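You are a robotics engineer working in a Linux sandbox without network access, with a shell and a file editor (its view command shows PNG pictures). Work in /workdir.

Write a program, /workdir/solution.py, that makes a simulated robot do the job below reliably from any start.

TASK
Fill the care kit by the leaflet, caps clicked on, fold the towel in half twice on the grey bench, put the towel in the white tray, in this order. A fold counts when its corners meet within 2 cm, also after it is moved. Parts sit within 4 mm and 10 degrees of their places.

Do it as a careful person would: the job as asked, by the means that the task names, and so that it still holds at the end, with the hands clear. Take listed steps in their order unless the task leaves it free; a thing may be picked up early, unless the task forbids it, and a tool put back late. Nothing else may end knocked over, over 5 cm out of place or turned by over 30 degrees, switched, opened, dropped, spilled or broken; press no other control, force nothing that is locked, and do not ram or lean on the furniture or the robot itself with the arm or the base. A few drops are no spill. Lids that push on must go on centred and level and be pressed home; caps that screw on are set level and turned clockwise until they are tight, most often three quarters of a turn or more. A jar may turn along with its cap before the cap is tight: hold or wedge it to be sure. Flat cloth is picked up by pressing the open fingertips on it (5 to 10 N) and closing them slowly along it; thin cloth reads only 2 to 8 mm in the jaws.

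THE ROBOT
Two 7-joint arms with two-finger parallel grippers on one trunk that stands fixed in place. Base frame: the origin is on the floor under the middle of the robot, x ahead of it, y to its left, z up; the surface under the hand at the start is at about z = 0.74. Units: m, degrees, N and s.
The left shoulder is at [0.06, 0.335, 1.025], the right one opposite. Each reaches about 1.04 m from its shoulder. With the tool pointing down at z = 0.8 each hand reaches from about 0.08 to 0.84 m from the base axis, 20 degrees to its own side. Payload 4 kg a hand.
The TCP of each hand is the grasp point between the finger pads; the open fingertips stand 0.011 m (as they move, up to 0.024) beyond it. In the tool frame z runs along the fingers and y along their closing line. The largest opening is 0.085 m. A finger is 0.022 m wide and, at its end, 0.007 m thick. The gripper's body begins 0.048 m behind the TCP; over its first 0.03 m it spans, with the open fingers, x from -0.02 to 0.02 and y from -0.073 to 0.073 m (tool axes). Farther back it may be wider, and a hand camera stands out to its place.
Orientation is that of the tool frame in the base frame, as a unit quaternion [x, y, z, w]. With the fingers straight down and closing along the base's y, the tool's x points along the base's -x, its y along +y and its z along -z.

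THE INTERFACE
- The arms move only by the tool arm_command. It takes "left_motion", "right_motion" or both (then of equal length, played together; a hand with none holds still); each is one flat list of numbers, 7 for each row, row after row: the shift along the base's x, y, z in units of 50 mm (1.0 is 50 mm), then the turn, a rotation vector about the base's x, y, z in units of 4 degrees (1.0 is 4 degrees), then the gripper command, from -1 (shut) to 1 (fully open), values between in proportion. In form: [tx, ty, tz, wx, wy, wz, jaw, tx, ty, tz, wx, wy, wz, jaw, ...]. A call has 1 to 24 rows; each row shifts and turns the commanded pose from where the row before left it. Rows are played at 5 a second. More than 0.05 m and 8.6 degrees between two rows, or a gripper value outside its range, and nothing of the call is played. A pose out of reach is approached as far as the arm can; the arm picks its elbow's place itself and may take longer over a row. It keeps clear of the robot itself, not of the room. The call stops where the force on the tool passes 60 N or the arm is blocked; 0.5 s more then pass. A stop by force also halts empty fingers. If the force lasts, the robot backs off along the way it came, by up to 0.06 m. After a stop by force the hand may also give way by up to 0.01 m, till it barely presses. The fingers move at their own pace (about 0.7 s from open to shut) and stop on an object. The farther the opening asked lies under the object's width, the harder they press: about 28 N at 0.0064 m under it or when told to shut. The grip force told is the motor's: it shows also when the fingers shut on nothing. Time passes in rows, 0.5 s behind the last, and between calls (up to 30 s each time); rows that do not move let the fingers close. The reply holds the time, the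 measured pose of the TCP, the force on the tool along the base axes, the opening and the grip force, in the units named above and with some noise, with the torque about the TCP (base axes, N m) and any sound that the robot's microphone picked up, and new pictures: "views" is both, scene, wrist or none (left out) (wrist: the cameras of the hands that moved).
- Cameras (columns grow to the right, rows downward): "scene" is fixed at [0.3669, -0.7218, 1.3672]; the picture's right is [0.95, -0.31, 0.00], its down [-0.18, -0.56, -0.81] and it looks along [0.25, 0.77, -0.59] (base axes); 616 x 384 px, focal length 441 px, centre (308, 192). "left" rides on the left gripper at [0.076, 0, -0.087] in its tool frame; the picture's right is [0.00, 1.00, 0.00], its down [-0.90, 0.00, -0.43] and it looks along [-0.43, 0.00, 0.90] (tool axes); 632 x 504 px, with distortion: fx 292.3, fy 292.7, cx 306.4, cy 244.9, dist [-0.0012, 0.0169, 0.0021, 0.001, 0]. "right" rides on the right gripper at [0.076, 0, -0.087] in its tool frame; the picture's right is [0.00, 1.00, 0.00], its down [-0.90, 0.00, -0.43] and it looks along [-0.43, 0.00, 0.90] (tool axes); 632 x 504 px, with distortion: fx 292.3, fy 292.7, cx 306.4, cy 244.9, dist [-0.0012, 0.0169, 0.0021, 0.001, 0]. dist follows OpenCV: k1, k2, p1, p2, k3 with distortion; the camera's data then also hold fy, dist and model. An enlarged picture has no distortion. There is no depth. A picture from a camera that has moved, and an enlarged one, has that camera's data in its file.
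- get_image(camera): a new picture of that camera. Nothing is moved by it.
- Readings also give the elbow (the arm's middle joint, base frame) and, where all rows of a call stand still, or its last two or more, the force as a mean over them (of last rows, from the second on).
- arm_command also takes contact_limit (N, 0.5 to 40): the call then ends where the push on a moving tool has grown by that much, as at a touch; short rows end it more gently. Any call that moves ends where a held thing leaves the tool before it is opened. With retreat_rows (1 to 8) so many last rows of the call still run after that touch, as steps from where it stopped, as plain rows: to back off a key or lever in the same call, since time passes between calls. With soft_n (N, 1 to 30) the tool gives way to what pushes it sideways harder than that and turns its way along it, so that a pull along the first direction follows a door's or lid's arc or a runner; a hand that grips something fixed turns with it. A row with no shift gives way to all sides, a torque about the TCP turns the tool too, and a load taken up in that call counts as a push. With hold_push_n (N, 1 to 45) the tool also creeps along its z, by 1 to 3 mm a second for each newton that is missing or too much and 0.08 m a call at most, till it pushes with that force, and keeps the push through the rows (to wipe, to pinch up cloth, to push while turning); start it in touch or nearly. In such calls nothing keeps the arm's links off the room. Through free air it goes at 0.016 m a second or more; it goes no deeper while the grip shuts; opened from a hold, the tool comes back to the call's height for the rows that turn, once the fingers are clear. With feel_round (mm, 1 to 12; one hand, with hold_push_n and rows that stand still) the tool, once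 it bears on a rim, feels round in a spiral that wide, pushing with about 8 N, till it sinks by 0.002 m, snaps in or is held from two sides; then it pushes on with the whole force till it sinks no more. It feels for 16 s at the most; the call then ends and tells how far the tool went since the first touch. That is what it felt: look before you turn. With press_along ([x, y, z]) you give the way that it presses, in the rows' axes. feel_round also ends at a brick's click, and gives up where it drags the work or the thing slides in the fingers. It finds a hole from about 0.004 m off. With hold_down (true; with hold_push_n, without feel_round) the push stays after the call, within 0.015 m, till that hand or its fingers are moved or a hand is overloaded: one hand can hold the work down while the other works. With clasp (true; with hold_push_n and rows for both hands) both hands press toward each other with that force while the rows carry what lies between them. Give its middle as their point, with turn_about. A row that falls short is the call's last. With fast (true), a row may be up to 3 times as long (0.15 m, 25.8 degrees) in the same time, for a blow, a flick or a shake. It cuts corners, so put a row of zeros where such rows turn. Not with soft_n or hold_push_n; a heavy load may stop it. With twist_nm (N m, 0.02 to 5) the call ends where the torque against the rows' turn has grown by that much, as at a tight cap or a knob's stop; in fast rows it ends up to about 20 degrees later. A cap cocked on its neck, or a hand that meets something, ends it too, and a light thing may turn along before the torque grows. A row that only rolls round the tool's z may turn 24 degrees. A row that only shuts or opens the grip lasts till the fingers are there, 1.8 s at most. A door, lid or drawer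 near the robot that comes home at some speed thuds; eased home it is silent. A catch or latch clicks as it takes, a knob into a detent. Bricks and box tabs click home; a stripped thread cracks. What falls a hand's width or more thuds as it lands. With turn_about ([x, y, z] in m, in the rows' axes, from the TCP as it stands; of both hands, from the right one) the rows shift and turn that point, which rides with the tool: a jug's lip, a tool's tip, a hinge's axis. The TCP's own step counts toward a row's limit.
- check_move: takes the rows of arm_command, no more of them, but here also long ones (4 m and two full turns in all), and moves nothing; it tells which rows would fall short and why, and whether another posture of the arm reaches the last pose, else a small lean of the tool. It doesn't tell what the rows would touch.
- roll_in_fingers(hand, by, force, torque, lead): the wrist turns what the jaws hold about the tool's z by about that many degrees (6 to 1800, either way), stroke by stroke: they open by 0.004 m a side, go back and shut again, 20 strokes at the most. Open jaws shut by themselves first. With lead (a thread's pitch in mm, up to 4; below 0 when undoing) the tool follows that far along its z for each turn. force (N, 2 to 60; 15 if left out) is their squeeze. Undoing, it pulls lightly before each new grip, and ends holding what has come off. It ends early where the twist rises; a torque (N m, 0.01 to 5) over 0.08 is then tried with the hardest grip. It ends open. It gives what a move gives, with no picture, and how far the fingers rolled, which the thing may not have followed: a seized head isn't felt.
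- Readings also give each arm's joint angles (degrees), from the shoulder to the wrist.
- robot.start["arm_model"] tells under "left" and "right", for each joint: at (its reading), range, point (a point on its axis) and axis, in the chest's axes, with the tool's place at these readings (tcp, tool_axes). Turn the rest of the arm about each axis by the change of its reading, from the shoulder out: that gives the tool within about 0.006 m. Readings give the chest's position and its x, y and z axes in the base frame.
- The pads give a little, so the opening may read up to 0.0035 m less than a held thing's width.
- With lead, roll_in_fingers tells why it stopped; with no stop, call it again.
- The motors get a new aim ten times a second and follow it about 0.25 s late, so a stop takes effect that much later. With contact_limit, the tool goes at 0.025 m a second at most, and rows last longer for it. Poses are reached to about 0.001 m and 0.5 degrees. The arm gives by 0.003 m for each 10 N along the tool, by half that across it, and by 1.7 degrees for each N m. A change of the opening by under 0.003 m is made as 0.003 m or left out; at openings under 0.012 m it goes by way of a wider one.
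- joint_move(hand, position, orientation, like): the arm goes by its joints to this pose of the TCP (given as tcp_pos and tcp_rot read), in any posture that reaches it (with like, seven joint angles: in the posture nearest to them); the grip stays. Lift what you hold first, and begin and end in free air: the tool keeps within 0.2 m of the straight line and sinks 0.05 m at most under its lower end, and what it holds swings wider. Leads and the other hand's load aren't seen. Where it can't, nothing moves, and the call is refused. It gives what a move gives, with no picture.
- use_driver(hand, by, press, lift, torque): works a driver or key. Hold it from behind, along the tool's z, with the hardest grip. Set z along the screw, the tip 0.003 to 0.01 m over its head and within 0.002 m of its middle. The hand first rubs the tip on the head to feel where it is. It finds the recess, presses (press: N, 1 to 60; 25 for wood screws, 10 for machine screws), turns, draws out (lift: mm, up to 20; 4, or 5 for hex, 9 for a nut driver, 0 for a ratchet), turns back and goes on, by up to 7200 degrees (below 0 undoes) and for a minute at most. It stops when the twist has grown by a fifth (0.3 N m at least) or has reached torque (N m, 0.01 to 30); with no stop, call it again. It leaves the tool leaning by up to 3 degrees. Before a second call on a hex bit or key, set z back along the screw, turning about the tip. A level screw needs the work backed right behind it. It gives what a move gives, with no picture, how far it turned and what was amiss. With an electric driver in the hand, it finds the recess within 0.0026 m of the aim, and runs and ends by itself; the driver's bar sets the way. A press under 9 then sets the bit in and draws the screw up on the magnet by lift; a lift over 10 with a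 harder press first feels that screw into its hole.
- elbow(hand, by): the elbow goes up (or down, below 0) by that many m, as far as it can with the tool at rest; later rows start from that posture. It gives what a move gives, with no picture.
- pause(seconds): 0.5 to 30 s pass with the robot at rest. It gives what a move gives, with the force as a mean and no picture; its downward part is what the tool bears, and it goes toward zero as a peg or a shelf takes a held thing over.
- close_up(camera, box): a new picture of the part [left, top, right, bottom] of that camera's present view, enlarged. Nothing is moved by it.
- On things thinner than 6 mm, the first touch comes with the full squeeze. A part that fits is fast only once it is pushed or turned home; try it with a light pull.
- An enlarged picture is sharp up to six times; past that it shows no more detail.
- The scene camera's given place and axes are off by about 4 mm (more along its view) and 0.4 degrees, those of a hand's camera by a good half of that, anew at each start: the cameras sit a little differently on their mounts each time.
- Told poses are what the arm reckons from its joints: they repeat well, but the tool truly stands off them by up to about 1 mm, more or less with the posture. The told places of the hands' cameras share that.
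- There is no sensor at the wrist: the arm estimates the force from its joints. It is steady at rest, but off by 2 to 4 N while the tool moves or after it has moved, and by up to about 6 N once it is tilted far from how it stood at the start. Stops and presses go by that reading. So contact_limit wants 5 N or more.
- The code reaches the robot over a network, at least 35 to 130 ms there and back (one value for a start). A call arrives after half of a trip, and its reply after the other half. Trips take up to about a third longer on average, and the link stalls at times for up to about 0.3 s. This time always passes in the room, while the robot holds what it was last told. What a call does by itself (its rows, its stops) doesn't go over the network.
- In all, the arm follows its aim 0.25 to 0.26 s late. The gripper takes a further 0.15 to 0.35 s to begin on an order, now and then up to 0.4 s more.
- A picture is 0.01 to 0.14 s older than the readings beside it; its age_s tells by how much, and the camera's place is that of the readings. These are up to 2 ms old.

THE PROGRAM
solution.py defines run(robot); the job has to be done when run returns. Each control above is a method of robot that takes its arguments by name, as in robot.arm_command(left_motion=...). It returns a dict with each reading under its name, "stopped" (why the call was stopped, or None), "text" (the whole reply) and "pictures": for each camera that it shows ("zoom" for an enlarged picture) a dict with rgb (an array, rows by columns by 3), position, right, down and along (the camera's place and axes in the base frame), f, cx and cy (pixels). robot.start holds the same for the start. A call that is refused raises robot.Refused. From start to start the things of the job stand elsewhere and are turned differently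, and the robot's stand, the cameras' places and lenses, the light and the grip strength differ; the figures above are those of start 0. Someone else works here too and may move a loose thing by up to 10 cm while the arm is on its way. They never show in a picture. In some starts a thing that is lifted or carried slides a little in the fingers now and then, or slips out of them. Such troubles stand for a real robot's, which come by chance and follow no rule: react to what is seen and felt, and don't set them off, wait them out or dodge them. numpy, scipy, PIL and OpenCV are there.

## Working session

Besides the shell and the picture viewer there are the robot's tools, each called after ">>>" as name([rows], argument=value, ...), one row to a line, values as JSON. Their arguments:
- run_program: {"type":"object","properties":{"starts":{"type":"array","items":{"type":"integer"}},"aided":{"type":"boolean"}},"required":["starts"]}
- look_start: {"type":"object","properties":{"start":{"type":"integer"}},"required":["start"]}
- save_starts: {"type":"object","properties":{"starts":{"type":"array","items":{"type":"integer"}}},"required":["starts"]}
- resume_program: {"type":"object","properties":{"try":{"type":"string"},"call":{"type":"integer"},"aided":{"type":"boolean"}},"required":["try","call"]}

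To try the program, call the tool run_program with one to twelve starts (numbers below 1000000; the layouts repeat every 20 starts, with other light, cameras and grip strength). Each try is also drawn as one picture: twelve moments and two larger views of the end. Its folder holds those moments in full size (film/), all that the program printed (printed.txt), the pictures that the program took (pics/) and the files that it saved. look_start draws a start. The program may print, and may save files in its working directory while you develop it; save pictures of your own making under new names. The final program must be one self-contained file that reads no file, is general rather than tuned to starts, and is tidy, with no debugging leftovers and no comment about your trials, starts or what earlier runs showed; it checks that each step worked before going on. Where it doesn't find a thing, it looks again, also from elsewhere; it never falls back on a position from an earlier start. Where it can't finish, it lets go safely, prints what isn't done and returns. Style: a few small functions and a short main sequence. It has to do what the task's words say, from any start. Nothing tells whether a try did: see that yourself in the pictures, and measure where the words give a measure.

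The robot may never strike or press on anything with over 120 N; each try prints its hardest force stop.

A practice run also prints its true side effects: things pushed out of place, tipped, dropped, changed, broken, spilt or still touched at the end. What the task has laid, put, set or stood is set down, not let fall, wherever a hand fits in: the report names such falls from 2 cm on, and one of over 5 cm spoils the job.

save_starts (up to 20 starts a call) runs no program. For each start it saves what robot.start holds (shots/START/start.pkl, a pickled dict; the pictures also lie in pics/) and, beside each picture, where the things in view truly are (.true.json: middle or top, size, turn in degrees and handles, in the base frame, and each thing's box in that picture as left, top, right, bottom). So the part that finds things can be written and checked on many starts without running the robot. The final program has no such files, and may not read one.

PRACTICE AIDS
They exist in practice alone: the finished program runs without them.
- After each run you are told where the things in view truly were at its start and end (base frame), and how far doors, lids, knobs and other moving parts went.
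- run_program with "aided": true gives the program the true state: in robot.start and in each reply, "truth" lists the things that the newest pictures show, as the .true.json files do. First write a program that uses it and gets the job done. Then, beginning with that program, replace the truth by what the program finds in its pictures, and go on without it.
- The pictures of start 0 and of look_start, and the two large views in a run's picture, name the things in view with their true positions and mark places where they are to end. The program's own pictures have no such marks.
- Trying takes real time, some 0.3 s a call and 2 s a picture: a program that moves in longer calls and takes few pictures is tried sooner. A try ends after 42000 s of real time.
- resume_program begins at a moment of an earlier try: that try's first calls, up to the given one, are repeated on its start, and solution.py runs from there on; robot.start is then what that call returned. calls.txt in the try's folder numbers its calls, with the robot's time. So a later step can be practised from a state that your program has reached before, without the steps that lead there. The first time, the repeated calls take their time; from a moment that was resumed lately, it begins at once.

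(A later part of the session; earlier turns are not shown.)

```bash
cd /workdir; cat src/b_kit.py
```

```text
# ---------------------------------------------------------------- the kit

FLOOR_Z = BENCH_Z + 0.004
RIM_Z = BENCH_Z + 0.022
TRAY_HALF = np.array([0.100, 0.155])
FOAM_EDGE = 0.0422
INSIDE = TRAY_HALF - 0.0025
HOLE_Z = FLOOR_Z + 0.002
POCKET = np.array([0.0, (FOAM_EDGE - INSIDE[1]) / 2])
CLEAR_Z = FLOOR_Z + 0.108
HOVER_Z = CLEAR_Z + 0.025
JAW_PLAY = 0.014
HUES = {"red": 2, "orange": 28, "yellow": 50, "green": 124, "blue": -141, "purple": -87}


class Part:
    """A round part. Its shape is a list of rings (height, radius, colour up to the next ring), in mm.
    It goes into the foam hole at hole, in the tray's frame, or onto the part named by onto."""

    def __init__(self, name, shape, grip, hole=None, onto=None, seat=0.0):
        self.name, self.onto = name, onto
        self.rings = np.array([ring[:2] for ring in shape]) / 1000
        self.colours = [ring[2] for ring in shape]
        self.mark = next(colour for colour in self.colours if colour in HUES)
        self.height = self.rings[-1, 0]
        self.grip, self.seat = grip / 1000, seat / 1000
        self.width = 2 * self.radius(self.grip)
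        self.hole = None if hole is None else np.array(hole) / 1000

    def radius(self, above):
        """The largest radius from a height upward."""
        z, r = self.rings.T
        return max(np.interp(above, z, r), r[z >= above].max(initial=0.0)) if above < self.height else 0.0


def cap_shape(radius, height, colour):
    return [(0, radius, colour), (height - 1.3, radius, colour), (height, radius - 1.3, colour)]


PARTS = [
    Part("mist bottle", [(0, 15, "white"), (20, 15, "blue"), (46, 15, "white"), (50, 15, "white"), (55, 9.3, "white"),
                         (63, 9, "white"), (64, 6, "white"), (74, 5.6, "white")], 27, hole=(-64, 124.2)),
    Part("blower", [(0, 17.5, "black"), (20, 17.5, "black"), (30, 20.7, "black"), (40, 21, "black"), (50, 18.5, "black"),
                    (58, 12.5, "black"), (63, 6, "red"), (92, 2, "red")], 30, hole=(0, 123.7)),
    Part("dropper", [(0, 11.5, "white"), (20, 11.5, "green"), (38, 11.5, "white"), (40, 11.5, "white"), (44, 6.5, "white"),
                     (50, 6.3, "white"), (53, 3.2, "white"), (60, 1.7, "white")], 22, hole=(64, 123.8)),
    Part("swab tube", [(0, 13, "yellow"), (24, 13, "yellow"), (52, 13, "white"), (62, 13, "white")], 32, hole=(64, 70.3)),
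    Part("brush", [(0, 10, "purple"), (34, 10, "purple"), (36, 7.7, "white"), (42.5, 7.5, "white"), (43, 5.7, "black"),
                   (51, 6.4, "black"), (58, 4.2, "black")], 21, hole=(0, 68.3)),
    Part("grease pot", [(0, 16, "white"), (16, 16, "orange"), (25, 16, "white"), (27, 16, "white"), (28, 13.5, "white"),
                        (34, 13.3, "white")], 19, hole=(-64, 70.4)),
    Part("purple cap", cap_shape(10, 26, "purple"), 8, onto="brush", seat=36),
    Part("orange lid", cap_shape(16.5, 11, "orange"), 2.5, onto="grease pot", seat=28),
    Part("green cap", cap_shape(9, 20, "green"), 5, onto="dropper", seat=44),
    Part("blue cap", cap_shape(12, 24, "blue"), 7, onto="mist bottle", seat=54),
]
PART = {part.name: part for part in PARTS}


def foam_template(yaw, cell):
    """The foam with its holes and a margin round it, as a plan."""
    middle = (FOAM_EDGE + INSIDE[1]) / 2
    xy = to_frame(np.array([0.0, 0.0, yaw]), Plan((0, 0), 0.13, cell, 0.0).points)
    beyond = (np.abs(xy) - [INSIDE[0], INSIDE[1] - middle]).max(axis=-1)
    image = np.where(beyond < 0, 1.0, -1.0) * (beyond < 0.018)
    for part in PARTS:
        if part.hole is not None:
            image[np.linalg.norm(xy - part.hole + [0.0, middle], axis=-1) < part.rings[0, 1]] = 0.0
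    return image.astype(np.float32), middle


def tray_edges(tray, camera):
    """The steps from dark to light at the rim and the foam."""
    xs, ys = np.linspace(-0.085, 0.085, 30), np.linspace(-0.14, 0.14, 50)
    foam_z = FLOOR_Z if to_frame(tray, camera)[1] < FOAM_EDGE else RIM_Z
    return ([(side * INSIDE[0], y, RIM_Z, side, 0) for side in (-1, 1) for y in ys]
            + [(x, side * INSIDE[1], RIM_Z, 0, side) for side in (-1, 1) for x in xs]
            + [(x, FOAM_EDGE, foam_z, 0, -1) for x in xs])


def find_tray(picture):
    """The tray's (x, y, yaw) from its foam and rim, or None."""
    plan = Plan((0.55, -0.2), 0.7, 0.004, RIM_Z)
    rgb = balanced(picture, blur=1.5)
    foam = (np.abs(np.log(rgb[..., 2] / rgb[..., 0]) - 0.17) < 0.13) & (np.abs(rgb[..., 1] - 0.48) < 0.27)
    foam = plan.draw(picture, foam.astype(np.float32) - 0.4) * in_view(picture, project(picture, plan.points))
    guesses = []
    for yaw in range(0, 180, 4):
        template, middle = foam_template(yaw, plan.cell)
        fit = cv2.matchTemplate(foam, template / np.abs(template).sum(), cv2.TM_CCORR)
        index = np.array(np.unravel_index(fit.argmax(), fit.shape)) + len(template) // 2
        guesses += [(fit.max(), (*plan.place(index) - middle * heading(y + 90), y)) for y in (yaw, yaw + 180)]
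    fits = [fit_edges(tray_edges, [picture], np.array(tray), np.zeros(6), 0.012) for _, tray in sorted(guesses)[-4:]]
    tray, _, share = max(fits, key=lambda fit: fit[2])
    return tray if share > 0.6 else None


def colour_maps(picture):
    """For each colour's name, how much each pixel looks like it, from 0 to 1."""
    rgb = np.log(balanced(picture, blur=0.6))
    warm, lime = rgb[..., 0] - rgb[..., 1:].mean(axis=-1), 0.866 * (rgb[..., 1] - rgb[..., 2])
    hue = np.degrees(np.arctan2(lime, warm))
    vivid = np.clip((np.hypot(warm, lime) - 0.15) / 0.1, 0, 1)
    dark = np.clip((-0.75 - rgb.max(axis=-1)) / 0.3, 0, 1)
    maps = {name: vivid * np.exp(-(wrap(hue - own) / 18) ** 4) for name, own in HUES.items()}
    return dict(maps, black=dark, white=(1 - vivid) * (1 - dark))


def likeness(part, picture, feet):
    """For each foot place, how well the part's colours fit there (up to 1), and whether it is in view."""
    if "maps" not in picture:
        picture["maps"] = colour_maps(picture)
    maps = picture["maps"]
    sight = picture["position"] - feet - part.height / 2 * UP
    sight /= np.linalg.norm(sight, axis=1, keepdims=True)
    facing = np.arctan2(sight[:, 1], sight[:, 0])[:, None]

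    def seen(colour, z, r, angles):
        turn = facing + np.radians(angles)
        points = feet[:, None] + np.stack([r * np.cos(turn), r * np.sin(turn), np.full(turn.shape, z)], axis=-1)
        return sample(maps[colour], project(picture, points)).mean(axis=1)

    sums = {colour: np.zeros((2, len(feet))) for colour in part.colours}
    rings = np.vstack([part.rings, [part.height, 0.0]])
    for colour, low, high in zip(part.colours, rings, rings[1:]):
        area = np.maximum((high - low)[0] * np.linalg.norm(sight[:, :2], axis=1) - (high - low)[1] * sight[:, 2], 0.0)
        for share in (0.25, 0.75):
            sums[colour] += [area * seen(colour, *(low + share * (high - low)), [-50, -20, 20, 50]), area]
    score = np.prod([(0.1 + 0.9 * total / (area + 1e-5)) ** (0.5 if colour == "white" else 1)
                     for colour, (total, area) in sums.items()], axis=0)
    z = part.rings[part.colours.index(part.mark), 0]
    around = seen(part.mark, z, part.radius(z) + 0.005, [-90, -45, 0, 45, 90]) * 0.7
    around += seen(part.mark, part.height, part.radius(z) + 0.005, [-135, 135, 180]) * 0.3
    return score * (1 - around), in_view(picture, project(picture, feet + part.height / 2 * UP))


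def edge_field(image, soft):
    """Edges as vectors of doubled direction, so that their polarity does not count."""
    image = cv2.GaussianBlur(image.astype(np.float32), (0, 0), 1.5)
    gy, gx = np.gradient(image, axis=(0, 1))
    field = np.stack([(gx * gx - gy * gy).sum(axis=-1), (2 * gx * gy).sum(axis=-1)], axis=-1)
    size = np.sqrt(np.linalg.norm(field, axis=-1, keepdims=True))
    return field / (size * (size + soft) + 1e-9)


def fit_part(part, picture, foot, axes=((1, 0, 0), (0, 1, 0)), reach=0.006):
    """The foot's place, shifted along two axes till the part's outline lies on the picture's edges,
    and how strong those edges are (up to 1)."""
    turn = np.radians(np.arange(0, 360, 7.5))
    hidden = RIM_Z - HOLE_Z if foot[2] == HOLE_Z else 0.0
    rings = np.array([at_height(r * np.stack([np.cos(turn), np.sin(turn)], axis=1), max(z, hidden)) for z, r in part.rings])
    middle = part.height * 0.6 * UP
    pixel = np.linalg.norm(foot + middle - picture["position"]) / picture["f"] / 3
    for margin in (int(reach / pixel), 5):
        circles = project(picture, foot + rings)
        corner = np.floor(circles.min(axis=(0, 1))) - 4
        size = np.minimum(3 * (np.ceil(circles.max(axis=(0, 1))) + 4 - corner), 900).astype(int)
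        drawing = np.zeros((size[1], size[0], 8), np.float32)
        for k, colour in enumerate(part.colours):
            hull = cv2.convexHull(np.round(((circles[k:k + 2].reshape(-1, 2) - corner) * 3 - 0.5) * 16).astype(np.int32))
            drawing[cv2.fillConvexPoly(np.zeros(size[::-1], np.uint8), hull, 1, shift=4) > 0] = np.eye(8)[part.colours.index(colour)]
        template = edge_field(drawing, 1.0)
        grid = (np.moveaxis(np.indices(size + 2 * margin), 0, -1).transpose(1, 0, 2) - margin + 0.5) / 3 + corner
        fit = cv2.matchTemplate(edge_field(sample(np.sqrt(picture["rgb"].astype(np.float32)), grid), 0.25), template, cv2.TM_CCORR)
        peak = np.array(np.unravel_index(fit.argmax(), fit.shape))
        near = np.linalg.norm(np.moveaxis(np.indices(fit.shape), 0, -1) - peak, axis=-1) < 4
        shift = (np.array(ndimage.center_of_mass(near * np.maximum(fit - 0.85 * fit.max(), 1e-9)))[::-1] - margin) / 3
        slopes = (project(picture, foot + middle + 0.001 * np.array(axes)) - project(picture, foot + middle)) / 0.001
        foot = foot + np.linalg.solve(slopes.T, shift) @ np.array(axes)
    return foot, fit.max() / np.linalg.norm(template, axis=-1).sum()


def find_part(part, pictures, tray, others):
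    """Where the part stands in or round the tray, clear of the other parts' feet, or None."""
    feet = Plan(tray[:2], 0.29, 0.003, BENCH_Z).points.reshape(-1, 3)
    within = to_frame(tray, feet)
    feet[:, 2] = np.select([(np.abs(within) > TRAY_HALF).any(axis=1), within[:, 1] < FOAM_EDGE], [BENCH_Z, FLOOR_Z], RIM_Z)
    if part.hole is not None:
        feet[np.linalg.norm(within - part.hole, axis=1) < 0.004, 2] = HOLE_Z
    for foot in others:
        feet = feet[np.linalg.norm(feet[:, :2] - foot[:2], axis=1) > part.width / 2 + 0.008]
    scores, seen = np.transpose([np.hstack([likeness(part, picture, some) for some in np.array_split(feet, 3)])
                                 for picture in pictures], (1, 0, 2))
    score = np.sort(scores * seen, axis=0)[-2:].mean(axis=0)
    found = []
    for _ in range(3):
        k = score.argmax()
        fits = [fit_part(part, picture, feet[k]) for picture, visible in zip(pictures, seen[:, k]) if visible]
        if fits:
            foot, edges = max(fits, key=lambda fit: fit[1])
            found.append((score[k] * edges ** 2, foot))
        score[np.linalg.norm(feet - feet[k], axis=1) < 0.015] = 0.0
    worth, foot = max(found, key=lambda f: f[0], default=(0.0, None))
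    print("  found", part.name, [round(float(f[0]), 3) for f in found])
    return foot if worth > 0.03 else None


def see_part(part, picture, foot, **options):
    """The foot's exact place if the part stands about there, else None."""
    foot, edges = fit_part(part, picture, foot, **options)
    like, visible = likeness(part, picture, foot[None])
    print("  see", part.name, round(float(edges), 2), round(float(like[0]), 2))
    return foot if edges > 0.25 and like[0] > 0.15 else None


def grip_pose(part, foot, yaw, tilt):
    """The pose that grips a standing part, with the hand tilted toward its camera by tilt degrees."""
    p = pose(foot, yaw, tilt * heading(yaw), part.width + JAW_PLAY)
    low_corner = 0.011 * abs(np.sin(np.radians(tilt)))
    return changed(p, (part.grip + low_corner) * UP - finger_length(part.width) * rotation(p).apply(UP))


def hand_gaps(xy, grip, opening, posts):
    """For each box of a hand turned as in grip: how far above the fingertips it begins, and its level
    distance to each post (x, y, top, radius) when the fingertips stand at xy."""
    half, axes = opening / 2, np.array([-heading(grip[3]), heading(grip[3] + 90)])
    slope = np.sin(np.radians(-grip[4:6] @ axes[0]))
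    d = (posts[:, :2] - xy[..., None, :2]) @ axes.T
    for rise, out, *size in ((0.0, 0.0, 0.011, half + 0.008), (0.022, 0.0, 0.014, half + 0.018), (0.036, 0.0, 0.02, half + 0.031),
                             (0.06, 0.0, 0.02, 0.068), (0.078, 0.0, 0.05, 0.068), (0.078, 0.06, 0.05, 0.068)):
        beyond = np.abs(d - [out + (rise + 0.01) * slope, 0.0]) - size
        yield rise - out * slope - (size[0] - 0.011) * abs(slope), np.linalg.norm(np.maximum(beyond, 0.0), axis=-1) - posts[:, 3]


def low_route(part, hand, grip, source, target, posts):
    """Places for a held part's foot that lead from over source, where the hand's pose is grip,
    to over target as low as the posts allow."""
    plan = Plan((source + target) / 2, np.linalg.norm(source - target) / 2 + 0.03, 0.005, source[2])
    reach = np.linalg.norm(plan.points[..., None, :2] - posts[:, :2], axis=-1) - posts[:, 3] - part.radius(0.0)
    needed = np.max([np.where(gap < 0.009, posts[:, 2] - rise - part.grip, RIM_Z).max(axis=-1, initial=RIM_Z)
                     for rise, gap in [(-part.grip, reach), *hand_gaps(plan.points, grip, part.width, posts)]], axis=0) + 0.01
    length = stretch(hand, grip, at_height(plan.points, needed) - source)
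    awkward = (length < ARM_FOLDED) | (length > ARM_REACH)
    corners = plan.points[::2, ::2].reshape(-1, 3)[:, :2]
    heights, costs = [], 0.0
    for end in (source, target):
        cells = tuple(np.moveaxis(np.round(plan.index(np.linspace(end[:2], corners, 50))).astype(int), -1, 0))
        heights.append(needed[cells].max(axis=0))
        costs += (np.linalg.norm(corners - end[:2], axis=1) + 0.02) * (heights[-1] - FLOOR_Z) + awkward[cells].sum(axis=0)
    k = np.argmin(costs)
    return [at_height(xy, z[k]) for xy, z in zip((source, corners[k], corners[k], target), np.repeat(heights, 2, axis=0))]


class Kit:
    """Fills the kit with the right hand."""

    def __init__(self, arms):
        self.arms, self.hand = arms, "right"
        self.tray = None
        self.loose = {}
        self.placed = {}
        self.grip, self.offset = None, np.zeros(3)
        self.skews = itertools.cycle([0, 20, -20])

    def go(self, *poses, **options):
        return self.arms.go(self.hand, *[within_reach(self.hand, p) for p in poses], **options)

    def look(self, *poses, **options):
        """Move, and return the hand's picture from there."""
        self.go(*poses, rest=1, views="wrist", **options)
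        return self.arms.seen(self.hand)

    def rise(self, z):
        here = self.arms.pose[self.hand]
        if here[2] < z - 0.01:
            self.go(changed(here, z=min(here[2] + 0.04, z)), changed(here, z=z), step=0.03)

    def views_round(self, tray, distance):
        """Pictures of a place from three sides, then of both ends of the tray from low down."""
        hand, opening = self.hand, self.arms.pose[self.hand][6]
        yaws = easy_yaw(hand, tray) + np.array([-95, 0, 95]) + next(self.skews)
        if self.arms.pose[hand][3] > yaws[1]:
            yaws = yaws[::-1]
        poses = [view_pose(hand, at_height(from_frame(tray, [0.0, y]), RIM_Z), distance, yaw, lean, 16, opening)
                 for yaw, y, lean in zip(yaws, (0.0, -0.04, 0.0), (-10, -4, -10))]
        poses += [pose(at_height(from_frame(tray, [0.0, y]), HOVER_Z + distance - 0.3), yaw, opening=opening)
                  for yaw, y in ((yaws[2], -0.1), (yaws[2], 0.1), (yaws[1], 0.1))]
        self.rise(CLEAR_Z + 0.1)
        for p in poses:
            self.look(p, step=0.05)
            yield self.arms.reply["pictures"][hand]

    def survey_tray(self):
        """Find the tray, and measure it and the camera's mounting in pictures from all round it."""
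        pictures = list(self.arms.reply.get("pictures", {}).values())[::-1]
        searches = [np.array([x, y, 0.0]) for x, y in ((0.5, -0.3), (0.45, 0.0), (0.45, -0.55))]
        for _ in range(6):
            found = next((tray for tray in map(find_tray, pictures) if tray is not None), None)
            guess = self.tray if found is None else found
            if guess is None and not searches:
                break
            pictures = list(self.views_round(searches.pop(0), 0.42) if guess is None else self.views_round(guess, 0.32))
            self.tray = None
            if guess is not None:
                tray, mount, share = fit_edges(tray_edges, pictures, guess, self.arms.mount[self.hand], 0.012)
                print("survey", tray.round(4).tolist(), (mount * 1000).round(1), round(share, 2))
                if share > 0.7:
                    self.tray, self.arms.mount[self.hand] = tray, mount
                    return [remounted(picture, mount) for picture in pictures]
        raise Failed("the tray was not found")

    def survey(self):
        """Find the tray and every part that is not yet in its place."""
        pictures = self.survey_tray()
        self.loose = {}
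        for part in sorted(PARTS, key=lambda p: (p.name != "orange lid", p.onto is not None)):
            if part.name not in self.placed:
                foot = find_part(part, pictures, self.tray, self.feet().values())
                if foot is not None:
                    self.loose[part.name] = foot

    def feet(self):
        return dict(self.loose, **{name: at_height(from_frame(self.tray, p), p[2]) for name, p in self.placed.items()})

    def place_of(self, part):
        if part.onto:
            return self.feet()[part.onto] + part.seat * UP
        return at_height(from_frame(self.tray, part.hole), HOLE_Z)

    def follow_tray(self, picture):
        """Measure the tray anew. False if it is no longer where it was."""
        tray, _, share = fit_edges(tray_edges, [picture], self.tray, np.zeros(6), 0.005)
        print("  tray", ((tray - self.tray) * [1000, 1000, 1]).round(1), round(share, 2))
        if share > 0.5:
            self.tray = tray
        return share > 0.5

    def locate_tray(self):
        """Where the tray stands now. The hand comes back to where it waits."""
        waiting = self.arms.pose[self.hand]
        view = view_pose(self.hand, at_height(self.tray, RIM_Z), 0.36, easy_yaw(self.hand, self.tray), -4, 16)
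        if not self.follow_tray(self.look(view, step=0.05)):
            self.survey_tray()
            self.rise(waiting[2])
        self.go(waiting, step=0.05)
        return self.tray

    def posts(self, *without):
        """The parts as upright posts: x, y, top and radius."""
        return np.array([(*foot[:2], foot[2] + z, PART[name].radius(z - 0.005))
                         for name, foot in self.feet().items() if name not in without
                         for z in np.arange(PART[name].height, 0.0, -0.005)]).reshape(-1, 4)

    def choose_grip(self, part, source, target):
        """The yaw and tilt that reach both places and keep the hand clearest of the walls and the other parts."""
        wall = [(x, y) for x in np.linspace(-1, 1, 41) for y in (-1, 1, FOAM_EDGE / INSIDE[1])]
        wall += [(x, y) for x in (-1, 1) for y in np.linspace(-1, 1, 61)]
        posts = np.vstack([self.posts(part.name, part.onto), [(*xy, RIM_Z - 0.003, 0.0) for xy in from_frame(self.tray, wall * INSIDE)]])
        way = np.linspace(0.0, target - source, 6)
        way = np.vstack([way, way + 0.08 * UP])
        choices = []
        for yaw in easy_yaw(self.hand, source) + np.arange(-120, 121, 4.0):
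            for tilt in sorted(range(-21, 22, 3), key=abs):
                grip = grip_pose(part, source, yaw, tilt)
                length = stretch(self.hand, grip, way)
                strain = max(ARM_FOLDED + 0.006 - length.min(), length.max() + 0.004 - ARM_REACH, 0.0)
                if strain == 0.0:
                    break
            gap = min(gap[posts[:, 2] > foot[2] + part.grip + rise - 0.003].min(initial=0.012)
                      for foot in (source, target) for rise, gap in hand_gaps(foot, grip, grip[6], posts))
            choices.append((gap - 10 * strain - 3e-4 * abs(tilt) - 1e-5 * abs(yaw - self.arms.pose[self.hand][3]), yaw, tilt))
        print("  grip", np.round(max(choices), 4).tolist())
        return max(choices)[1:]

    def holds(self, part):
        return abs(self.arms.width(self.hand) - part.width) < 0.004

    def holding(self, foot):
        """The pose that has the held part's foot at a place."""
        return np.r_[foot - rotation(self.grip).apply(self.offset), self.grip[3:]]

    def pick(self, part):
        """Look at the part from above and again between the fingers, then grip it. Returns its place."""
        foot = self.loose[part.name]
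        turn = self.choose_grip(part, foot, self.place_of(part))
        self.rise(HOVER_Z)
        foot = see_part(part, self.look(changed(grip_pose(part, foot, *turn), z=HOVER_Z), step=0.05), foot)
        if foot is None:
            return None
        grip = grip_pose(part, foot, *turn)
        self.go(changed(grip, 0.05 * UP), step=0.03)
        picture = self.look(grip, step=0.01, contact_limit=10)
        foot = None if self.arms.reply["stopped"] else see_part(part, picture, foot, reach=0.004)
        if foot is None:
            return None
        self.grip = changed(grip, opening=part.width - 0.007)
        self.go(self.grip)
        self.offset = rotation(grip).inv().apply(foot - self.arms.position(self.hand)) * [1, 0, 1]
        return foot if self.holds(part) else None

    def carry(self, part, source, target):
        """Take the held part from over one place to over another. Returns the picture from there."""
        route = low_route(part, self.hand, self.holding(source), source, target, self.posts(part.name))
        print("  route", [round(float(p[2] - FLOOR_Z), 3) for p in route[1:3]])
        return self.look(*map(self.holding, route), step=0.02)

    def aim(self, part, picture):
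        """Where the held part's foot has to go, by the picture from just over its place; None if
        the part is askew in the fingers or the place is not there."""
        turn = rotation(self.arms.pose[self.hand])
        held = self.arms.position(self.hand) + turn.apply(self.offset)
        seen = see_part(part, picture, held, axes=(turn.apply([0, 1, 0]), UP), reach=0.01)
        if seen is None or not self.follow_tray(picture):
            return None
        target = self.place_of(part)
        if part.onto:
            base = see_part(PART[part.onto], picture, self.feet()[part.onto], reach=0.003)
            target = target if base is None else base + part.seat * UP
        print("  aim", (turn.inv().apply([seen - held, target - self.place_of(part)]) * 1000).round(1).tolist())
        self.note(part, target - seen)
        return target - (seen - held) * [1, 1, seen[2] < held[2] - 0.003]

    def note(self, part, shift):
        pass

    def lower(self, goal, force, step=0.004):
        """Go down to a touch. Returns how far above the goal that was."""
        self.go(changed(goal, -0.006 * UP), step=step, contact_limit=force)
        return self.arms.position(self.hand)[2] - goal[2]

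    def snapped(self):
        return "snap" in self.arms.reply["text"]

    def put(self, part, target):
        """Lower the held part into its hole or onto its neck. Returns whether it went home."""
        goal = self.holding(target)
        self.go(changed(goal, z=self.arms.pose[self.hand][2]))
        above = self.lower(goal, 7)
        print("  above", round(above, 4))
        if above > 0.006:
            self.go(self.arms.pose[self.hand], rest=2, hold_push_n=8, feel_round=4, press_along=[0.0, 0.0, -1.0])
            self.arms.sync(self.hand)
            print("  felt")
        if part.onto and not self.snapped():
            self.lower(changed(self.arms.pose[self.hand], z=goal[2] - 0.008), 15, 0.002)
        return self.snapped() or not part.onto

    def release(self, part):
        """Let go and go up. Returns the picture from there."""
        self.go(changed(self.arms.pose[self.hand], opening=part.width + JAW_PLAY))
        here = self.arms.pose[self.hand]
        return self.look(changed(here, 0.04 * UP), changed(here, z=HOVER_Z), step=0.03)

    def press(self, part):
        """Press a cap home with the shut fingertips. Returns whether it clicked."""
        top = within_reach(self.hand, pose(self.place_of(part) + (part.height + finger_length(0.0)) * UP, self.grip[3], opening=0.0))
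        top[:2] -= finger_length(0.0) * rotation(top).apply(UP)[:2]
        self.go(changed(top, z=HOVER_Z), rest=1)
        self.go(changed(top, 0.015 * UP), step=0.02)
        for force in (30, 40):
            self.lower(changed(top, -0.025 * UP), force, 0.003)
            if self.snapped():
                break
        clicked = self.snapped()
        self.rise(HOVER_Z)
        return clicked

    def fit(self, part):
        """One try at bringing a part to its place, checked by eye."""
        source = self.pick(part)
        if source is None:
            self.release(part)
            return False
        picture = self.carry(part, source, self.place_of(part))
        target = self.aim(part, picture) if self.holds(part) else None
        if target is None:
            if self.holds(part):
                self.carry(part, self.place_of(part), source)
                self.lower(self.holding(source), 7)
            self.release(part)
            return False
        del self.loose[part.name]
        home = self.put(part, target)
        picture = self.release(part)
        self.follow_tray(picture)
        foot = see_part(part, picture, self.place_of(part))
        if foot is None or np.linalg.norm(foot - self.place_of(part)) > 0.004 or not (home or self.press(part)):
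            return False
        self.placed[part.name] = np.r_[to_frame(self.tray, foot), foot[2]]
        return True

    def put_down(self):
        """Set down what the hand may hold, and go up."""
        here = self.arms.pose[self.hand]
        if self.arms.width(self.hand) > here[6] + 0.002:
            self.lower(changed(here, z=BENCH_Z + 0.025), 7)
            self.go(changed(self.arms.pose[self.hand], opening=self.arms.width(self.hand) + JAW_PLAY))
        self.rise(HOVER_Z)

    def fill(self):
        self.survey()
        for part in PARTS:
            for _ in range(4):
                print(part.name)
                if part.name in self.loose and self.fit(part):
                    break
                self.survey()
            else:
                raise Failed(f"the {part.name} is not in its place")
```

```bash
cd /workdir; cat src/c_towel.py
```

```text
# ---------------------------------------------------------------- the towel

TOWEL_SIDE = 0.297
PLY = 0.0012
PRESS = 9.0
BITE = 0.044
TILT, FLAT = 45.0, 72.0
AHEAD, DEPTH = 0.028, 0.022
FLAPS = {"clean": 0.07, "creased": 0.082, "missed": 0.092}
CLEAR_OF_EDGE = ((0.05, 0.09, 40), (0.065, 0.03, FLAT), (0.055, -0.04, 90))
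WEDGE = ((0.004, -0.04, 100), (0.004, -0.024, 100), (0.011, -0.014, 100), (0.011, -0.006, 100), (0.003, 0.0, 100), (0.003, 0.001, FLAT))
SHORT_WEDGE = ((0.004, -0.04, 100), (0.004, -0.016, 100), (0.006, -0.008, 100), (0.003, 0.0, 100), (0.003, 0.009, 80), (-0.007, 0.009, FLAT))
PEEL = ((0.04, 0.0, 0.03, 40), (0.12, 0.0, 0.04, 0), (0.25, 0.004, 0.042, -35), (0.45, 0.01, 0.042, -40), (0.63, 0.012, 0.042, -40),
        (0.8, 0.009, 0.038, -40), (0.95, 0.003, 0.03, -40), (1.0, 0.0, 0.018, -40), (1.0, 0.0, 0.014, -40))
LIFT = ((0.0, 0.02, FLAT, 0), (0.1, 0.08, 45, 0), (0.35, 0.17, 12, 15), (0.6, 0.23, -4, 50), (1.0, 0.25, -10, 90))
LAY = ((1.0, 1.8, 1.0), (1.0, 1.0, 1.0), (0.7, 0.8, 0.85), (0.4, 0.58, 0.55), (0.15, 0.3, 0.2), (0.0, 0.0, 0.0))
OUT_OF_TRAY = (0.045, 0.01, 9.0)
STACK_GRIP = (0.024, 0.027)
THICKNESS = {1: (0.0008, 0.00225), 2: (0.0021, 0.006), 4: (0.0034, 0.008)}
X, Y = np.eye(2)

# How the left hand takes so many layers over the bench's left edge: how far from their corner,
# with what overhang in each try, and with the towel at what angle.
EdgeGrip = collections.namedtuple("EdgeGrip", "layers ahead overhangs angle")
CLEAN = EdgeGrip(1, 0.036, (0.027, 0.017, 0.027), 0.0)
CREASED = EdgeGrip(1, 0.022, (0.017, 0.027, 0.014), 0.0)
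STRIP = EdgeGrip(2, 0.058, (0.027, 0.031, 0.035), 0.0)
SQUARE = EdgeGrip(4, 0.045, (0.037, 0.037, 0.037), -8.0)


class Spoilt(Exception):
    """The towel is not held or does not lie as it should."""


def bench_edges(corner, camera):
    """The bench's front and left edges, from the corner where they meet; from outside, its side would confuse."""
    x, y = to_frame(corner, camera)
    run = np.linspace(0.01, 0.4, 60)
    return [(0, -s, BENCH_Z, 1, 0) for s in run[:60 if x > 0 else 1]] + [(s, 0, BENCH_Z, 0, -1) for s in run[:60 if y < 0 else 1]]


def find_bench(picture):
    """The bench's front left corner as a frame, or None."""
    plan = Plan((0.4, 0.3), 0.45, 0.004, BENCH_Z)
    pale = np.clip((plan.draw(picture, balanced(picture)[..., 2].copy()) - 0.55) / 0.25, 0, 1)
    clear = ndimage.minimum_filter(in_view(picture, project(picture, plan.points)), 7)
    front, left = [clear * sign * ndimage.gaussian_filter(pale, 1.0, order=order) for sign, order in ((1, (1, 0)), (-1, (0, 1)))]
    strength = np.minimum(ndimage.uniform_filter1d(front, 31, axis=1, origin=15), ndimage.uniform_filter1d(left, 31, axis=0, origin=-15))
    return np.r_[plan.place(np.unravel_index(strength.argmax(), strength.shape)), 0.0] if strength.max() > 0.1 else None


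def warmth(picture, white=None):
    rgb = balanced(picture, white)
    return np.log(rgb[..., 0] / rgb[..., 2])


def sight_ends(picture):
    """Where the lines of sight of an enlarged picture meet the level of the bench."""
    v, u = np.indices(picture["rgb"].shape[:2])[..., None] + 0.5
    sight = picture["f"] * picture["along"] + (u - picture["cx"]) * picture["right"] + (v - picture["cy"]) * picture["down"]
    return picture["position"] + sight * (BENCH_Z - picture["position"][2]) / np.minimum(sight[..., 2:], -1.0)


def lowest_point(picture, mask, place, reach):
    """The lowest pixel of a picture's mask within reach of a place, or None."""
    scale = picture["f"] / np.linalg.norm(place - picture["position"])
    labels = ndimage.label(mask, np.ones((3, 3)))[0]
    pixels = np.argwhere((labels > 0) & (np.bincount(labels.ravel())[labels] > 300))[:, ::-1] + 0.5
    pixels = pixels[np.linalg.norm(pixels - project(picture, place), axis=1) < reach * scale]
    if not len(pixels):
        return None
    return pixels[pixels[:, 1] > pixels[:, 1].max() - 0.001 * scale].mean(axis=0) + [0.0, 0.001 * scale]


def outline(plan, mask):
    """The outline of the largest patch, counter-clockwise, one point a millimetre, and its area."""
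    contours, _ = cv2.findContours((mask > 0.5).astype(np.uint8), cv2.RETR_EXTERNAL, cv2.CHAIN_APPROX_NONE)
    if not contours:
        return None, 0.0
    points = plan.place(max(contours, key=cv2.contourArea)[:, 0, ::-1])
    area = 0.5 * np.sum(points[:, 0] * np.roll(points[:, 1], -1) - points[:, 1] * np.roll(points[:, 0], -1))
    points = ndimage.gaussian_filter1d(points[::1 if area > 0 else -1], 1.5, axis=0, mode="wrap")
    points = np.vstack([points, points[:1]])
    run = np.r_[0, np.cumsum(np.linalg.norm(np.diff(points, axis=0), axis=1))]
    even = np.arange(0, max(run[-1], 0.002), 0.001)
    return np.stack([np.interp(even, run, points[:, k]) for k in (0, 1)], axis=1), abs(area)


def line_through(points):
    """A point and the direction of the best line, and the points' scatter about it."""
    middle = points.mean(axis=0)
    direction = np.linalg.svd(points - middle, full_matrices=False)[2][0]
    direction *= np.sign(direction @ (points[-1] - points[0])) or 1.0
    return middle, direction, np.std((points - middle) @ across(direction))


def crossing(p, u, q, v):
    return p + u * ((q - p) @ across(v)) / (u @ across(v))


class Tip:
    """A convex bend of the outline, with how much it looks like a corner of the towel."""

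    def __init__(self, points, index):
        self.index = index
        before = line_through(stretch_of(points, index - 45, 40))
        after = line_through(stretch_of(points, index + 6, 40))
        self.angle = 180.0 - wrap(bearing(after[1]) - bearing(before[1]))
        self.inward = unit(across(before[1]) + across(after[1]))
        self.place = points[index]
        self.quality = 0.0
        if 50 < self.angle < 135:
            apex = crossing(*before[:2], *after[:2])
            gap = np.linalg.norm(apex - points[index])
            self.quality = np.exp(-0.5 * (((self.angle - 90) / 14) ** 2 + (max(gap - 0.003, 0) / 0.004) ** 2
                                          + (max(before[2], after[2]) / 0.0015) ** 2))
            if gap < 0.006:
                self.place = apex


def tips(points):
    if points is None or len(points) < 100:
        return []
    ahead, behind = np.roll(points, -16, axis=0) - points, points - np.roll(points, 16, axis=0)
    turn = np.degrees(np.arctan2(behind[:, 0] * ahead[:, 1] - behind[:, 1] * ahead[:, 0], (ahead * behind).sum(axis=1)))
    peaks = (turn == ndimage.maximum_filter1d(turn, 31, mode="wrap")) & (turn > 28)
    return [Tip(points, int(i)) for i in np.flatnonzero(peaks)]


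def tip_near(points, place, inward, reach):
    """The outermost tip of an outline near a place, or None."""
    found = [t for t in tips(points) if t.inward @ inward > 0.7 and np.linalg.norm(t.place - place) < reach]
    print("   corner", [((t.place * 1000).round().tolist(), round(t.angle), round(float(t.quality), 2)) for t in found])
    return min(found, key=lambda t: t.place @ inward, default=None)


def stretch_of(points, first, count):
    """So many points of the outline from the first on, backward if the count is negative."""
    return points.take(range(first, first + count, np.sign(count)), axis=0, mode="wrap")


def bulge(points):
    """How far a stretch of the outline strays from its chord."""
    return np.abs((points - points[0]) @ across(unit(points[-1] - points[0]))).max()


def near_corners(points, found):
    """The near left and near right corners, if a whole edge runs between them and the right side edge is straight; else None."""
    for right in found:
        if 68 < right.angle < 100 and right.quality > 0.3 and abs(bearing(right.inward) - 45) < 30 \
                and bulge(stretch_of(points, right.index, 110)) < 0.008:
            for left in found:
                run, span = (right.index - left.index) % len(points), np.linalg.norm(left.place - right.place)
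                if 0.272 < span < 0.31 and run < 325 and 60 < left.angle < 115 and bulge(stretch_of(points, left.index, run)) < 0.03:
                    return [Corner(h, t.place, wrap(bearing(t.inward) + SIDE[h] * 45)) for h, t in zip(HANDS, (left, right))]
    return None


def outermost(points, corner, reach):
    """The point of the outline that lies farthest out at a corner, within reach of it, and how much of the corner is missing there."""
    axes = np.array([corner.point(1, 0), corner.point(0, 1)]) - corner.place
    near = [] if points is None else points[np.linalg.norm(points - corner.place, axis=1) < reach]
    if not len(near):
        raise Spoilt("a corner is not where it should be")
    place = near[(near @ axes.sum(axis=0)).argmin()]
    local = (points - place) @ axes.T
    edges = [local[(np.abs(local[:, k] - 0.055) < 0.025) & (local[:, 1 - k] < 0.02), 1 - k] for k in (0, 1)]
    return place, -0.707 * sum(np.median(edge) for edge in edges if len(edge))


def grips(points, found, combed):
    """Pairs of tips to lift the towel by, each with its worth; from the first to the second the towel is on the left.
    A whole edge is best. A corner and a point of one of its edges bring a whole edge out; once the towel is combed,
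    its nearest tip is a corner. A heap is taken by its longest, sharpest lobes."""
    middle, area = points.mean(axis=0), cv2.contourArea(points.astype(np.float32))
    for a in found:
        for b in found:
            run, span = (b.index - a.index) % len(points), np.linalg.norm(b.place - a.place)
            if 0.25 < span < 0.325 and run < 350 and bulge(stretch_of(points, a.index, run)) < 0.025 and area > 0.05 \
                    and max(abs(a.angle - 90), abs(b.angle - 90)) < 28 and max(a.quality, b.quality) > 0.3:
                yield 3 + a.quality + b.quality - abs(span - TOWEL_SIDE) / 0.04, a, b
            elif 0.08 < span and run < len(points) / 2:
                lobes = sum(min(np.linalg.norm(t.place - middle), 0.13) - max(t.angle, 45) / 1000 for t in (a, b))
                yield 10 * lobes - 5 * span - 0.6, a, b
        trailing = combed and a.angle < 115 and a.place[0] < points[:, 0].min() + 0.005
        for way in (1, -1) * int(trailing or a.quality > 0.35):
            arm = next((n for n in range(60, 260, 5) if bulge(stretch_of(points, a.index, way * n)) > 0.004 + 3e-5 * n), 260)
            if arm > 125 or trailing:
                b = Tip(points, (a.index + way * np.clip(arm - 20, 115, 210)) % len(points))
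                b.inward, b.quality = 0.707 * across(way * unit(b.place - a.place)), 0.0
                yield (1 + 0.5 * max(a.quality, trailing) + arm / 400 + 0.15 * (b.place[1] > a.place[1]), *(a, b)[::way])


def ranked(points, found, combed):
    """The grips with their worth, the best first. The near edge, which was combed last, is the likeliest to be clean."""
    options = []
    for worth, a, b in grips(points, found, combed):
        for grip in (Grip(a, b, 1.0), Grip(b, a, -1.0)):
            _, angle, _, inward = grip.line()
            options += [(worth + 0.3 * inward[0] * (worth > 1) - 0.02 * abs(angle - 90) / 90, grip)] * int(abs(angle - 90) < 115)
    return sorted(options, key=lambda option: -option[0])


def quad(points):
    """The outline's outermost points toward its four corners: near left, near right, far left, far right."""
    turn = cv2.minAreaRect((points * 1000).astype(np.float32))[2]
    ahead = heading((turn + 45) % 90 - 45)
    return np.array([points[np.argmax(points @ (x * ahead + y * across(ahead)))] for x in (-1, 1) for y in (1, -1)])


def neat(points, area, length):
    """Whether an outline is that of the towel folded to half its side by this length, with nothing standing out."""
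    sides = np.sort(cv2.minAreaRect((points * 1000).astype(np.float32))[1]) / 1000 if area > 0.01 else np.zeros(2)
    print("   neat", (sides * 1000).round().tolist(), round(area, 4), round(area / max(sides.prod(), 1e-6), 3))
    return (np.abs(sides - [TOWEL_SIDE / 2, length] - 0.008) < 0.022).all() and area > 0.82 * sides.prod()


def touch_pose(xy, up, yaw, lean, opening):
    """The pose with the lowest edge of the fingertips up above the bench at xy."""
    p = pose(at_height(xy, BENCH_Z + up), yaw, lean, opening)
    return changed(p, 0.009 * np.sin(np.radians(np.linalg.norm(lean))) * UP - finger_length(opening) * rotation(p).apply(UP))


def level_pose(hand, xy, up, yaw, opening=0.0, lean=(0.0, 0.0)):
    """The touch pose, leant further as the arm's reach needs; open fingertips stay level."""
    away = unit(xy - SHOULDER[hand][:2])
    p = within_reach(hand, touch_pose(xy, up, yaw, lean, opening), heading(yaw) * np.sign(heading(yaw) @ away) if opening else away)
    return touch_pose(xy, up, yaw, p[4:6], opening)


def pad_pose(corner, layers):
    """The left hand with its open fingertips just inside a near left corner of so many layers: one behind the other,
    or, to turn the folded towel, on both sides of its diagonal."""
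    if layers == 4:
        return level_pose("left", corner.point(0.068, 0.074), layers * PLY, 135 + corner.angle, OPEN)
    p = touch_pose(corner.point(0.06, 0.047), layers * PLY, 270 + corner.angle, (0.0, 0.0), OPEN)
    return within_reach("left", p, heading(corner.angle))


def fingertip(p, side=0.0):
    """The point between the fingertips or, with a side, the end of that pad."""
    return p[:3] + rotation(p).apply([0.0, side * p[6] / 2, finger_length(p[6])])


def opened(p, opening, side=0.0):
    """The pose with another opening in which that fingertip keeps its place."""
    new = changed(p, opening=opening)
    return changed(new, fingertip(p, side) - fingertip(new, side))


def face_pose(hand, xy, up, angle, opening=0.0, tilt=TILT, roll=0.0, back=0.0):
    """The hand at its own side of the towel, whose side edges run at angle, with the fingers leant inward
    by tilt and backward by back. The end of the lower pad is up above the bench at xy."""
    p = pose(UP, 180 + angle + SIDE[hand] * roll, tilt * heading(angle - SIDE[hand] * 90) - back * heading(angle), opening)
    return changed(p, at_height(xy, BENCH_Z + up) - fingertip(p, -SIDE[hand]))


def eased(hand, poses_of):
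    """The poses that poses_of gives for the least backward lean at which the arm is at ease in them all."""
    options = map(poses_of, sorted(range(-20, 40), key=abs))
    return next((poses for poses in options if all(at_ease(hand, p) for p in poses)), poses_of(0))


def easy_face_pose(hand, xy, up, angle, tilt=TILT, roll=0.0, back=0.0):
    return eased(hand, lambda more: [face_pose(hand, xy, up, angle, 0.0, tilt, roll, back + more)])[0]


class Corner:
    """A near corner of the towel on a hand's side."""

    def __init__(self, hand, place, angle):
        self.hand, self.place, self.angle = hand, place, angle

    def point(self, ahead, inward):
        return self.place + ahead * heading(self.angle) + inward * heading(self.angle - SIDE[self.hand] * 90)


class Grip:
    """A tip for each hand. The towel lies to the right of the line from the right hand to the left one, if the way is 1."""
    inset = {"left": 0.026, "right": 0.026}

    def __init__(self, left, right, way):
        self.ends, self.way = {"left": left, "right": right}, way

    def line(self):
        """Centre, angle and span of two pinches just inside the tips, and the direction into the towel."""
        left, right = [t.place + self.inset[h] * t.inward for h, t in self.ends.items()]
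        return (left + right) / 2, 90 + wrap(bearing(left - right) - 90), np.linalg.norm(left - right), -self.way * across(unit(left - right))
```

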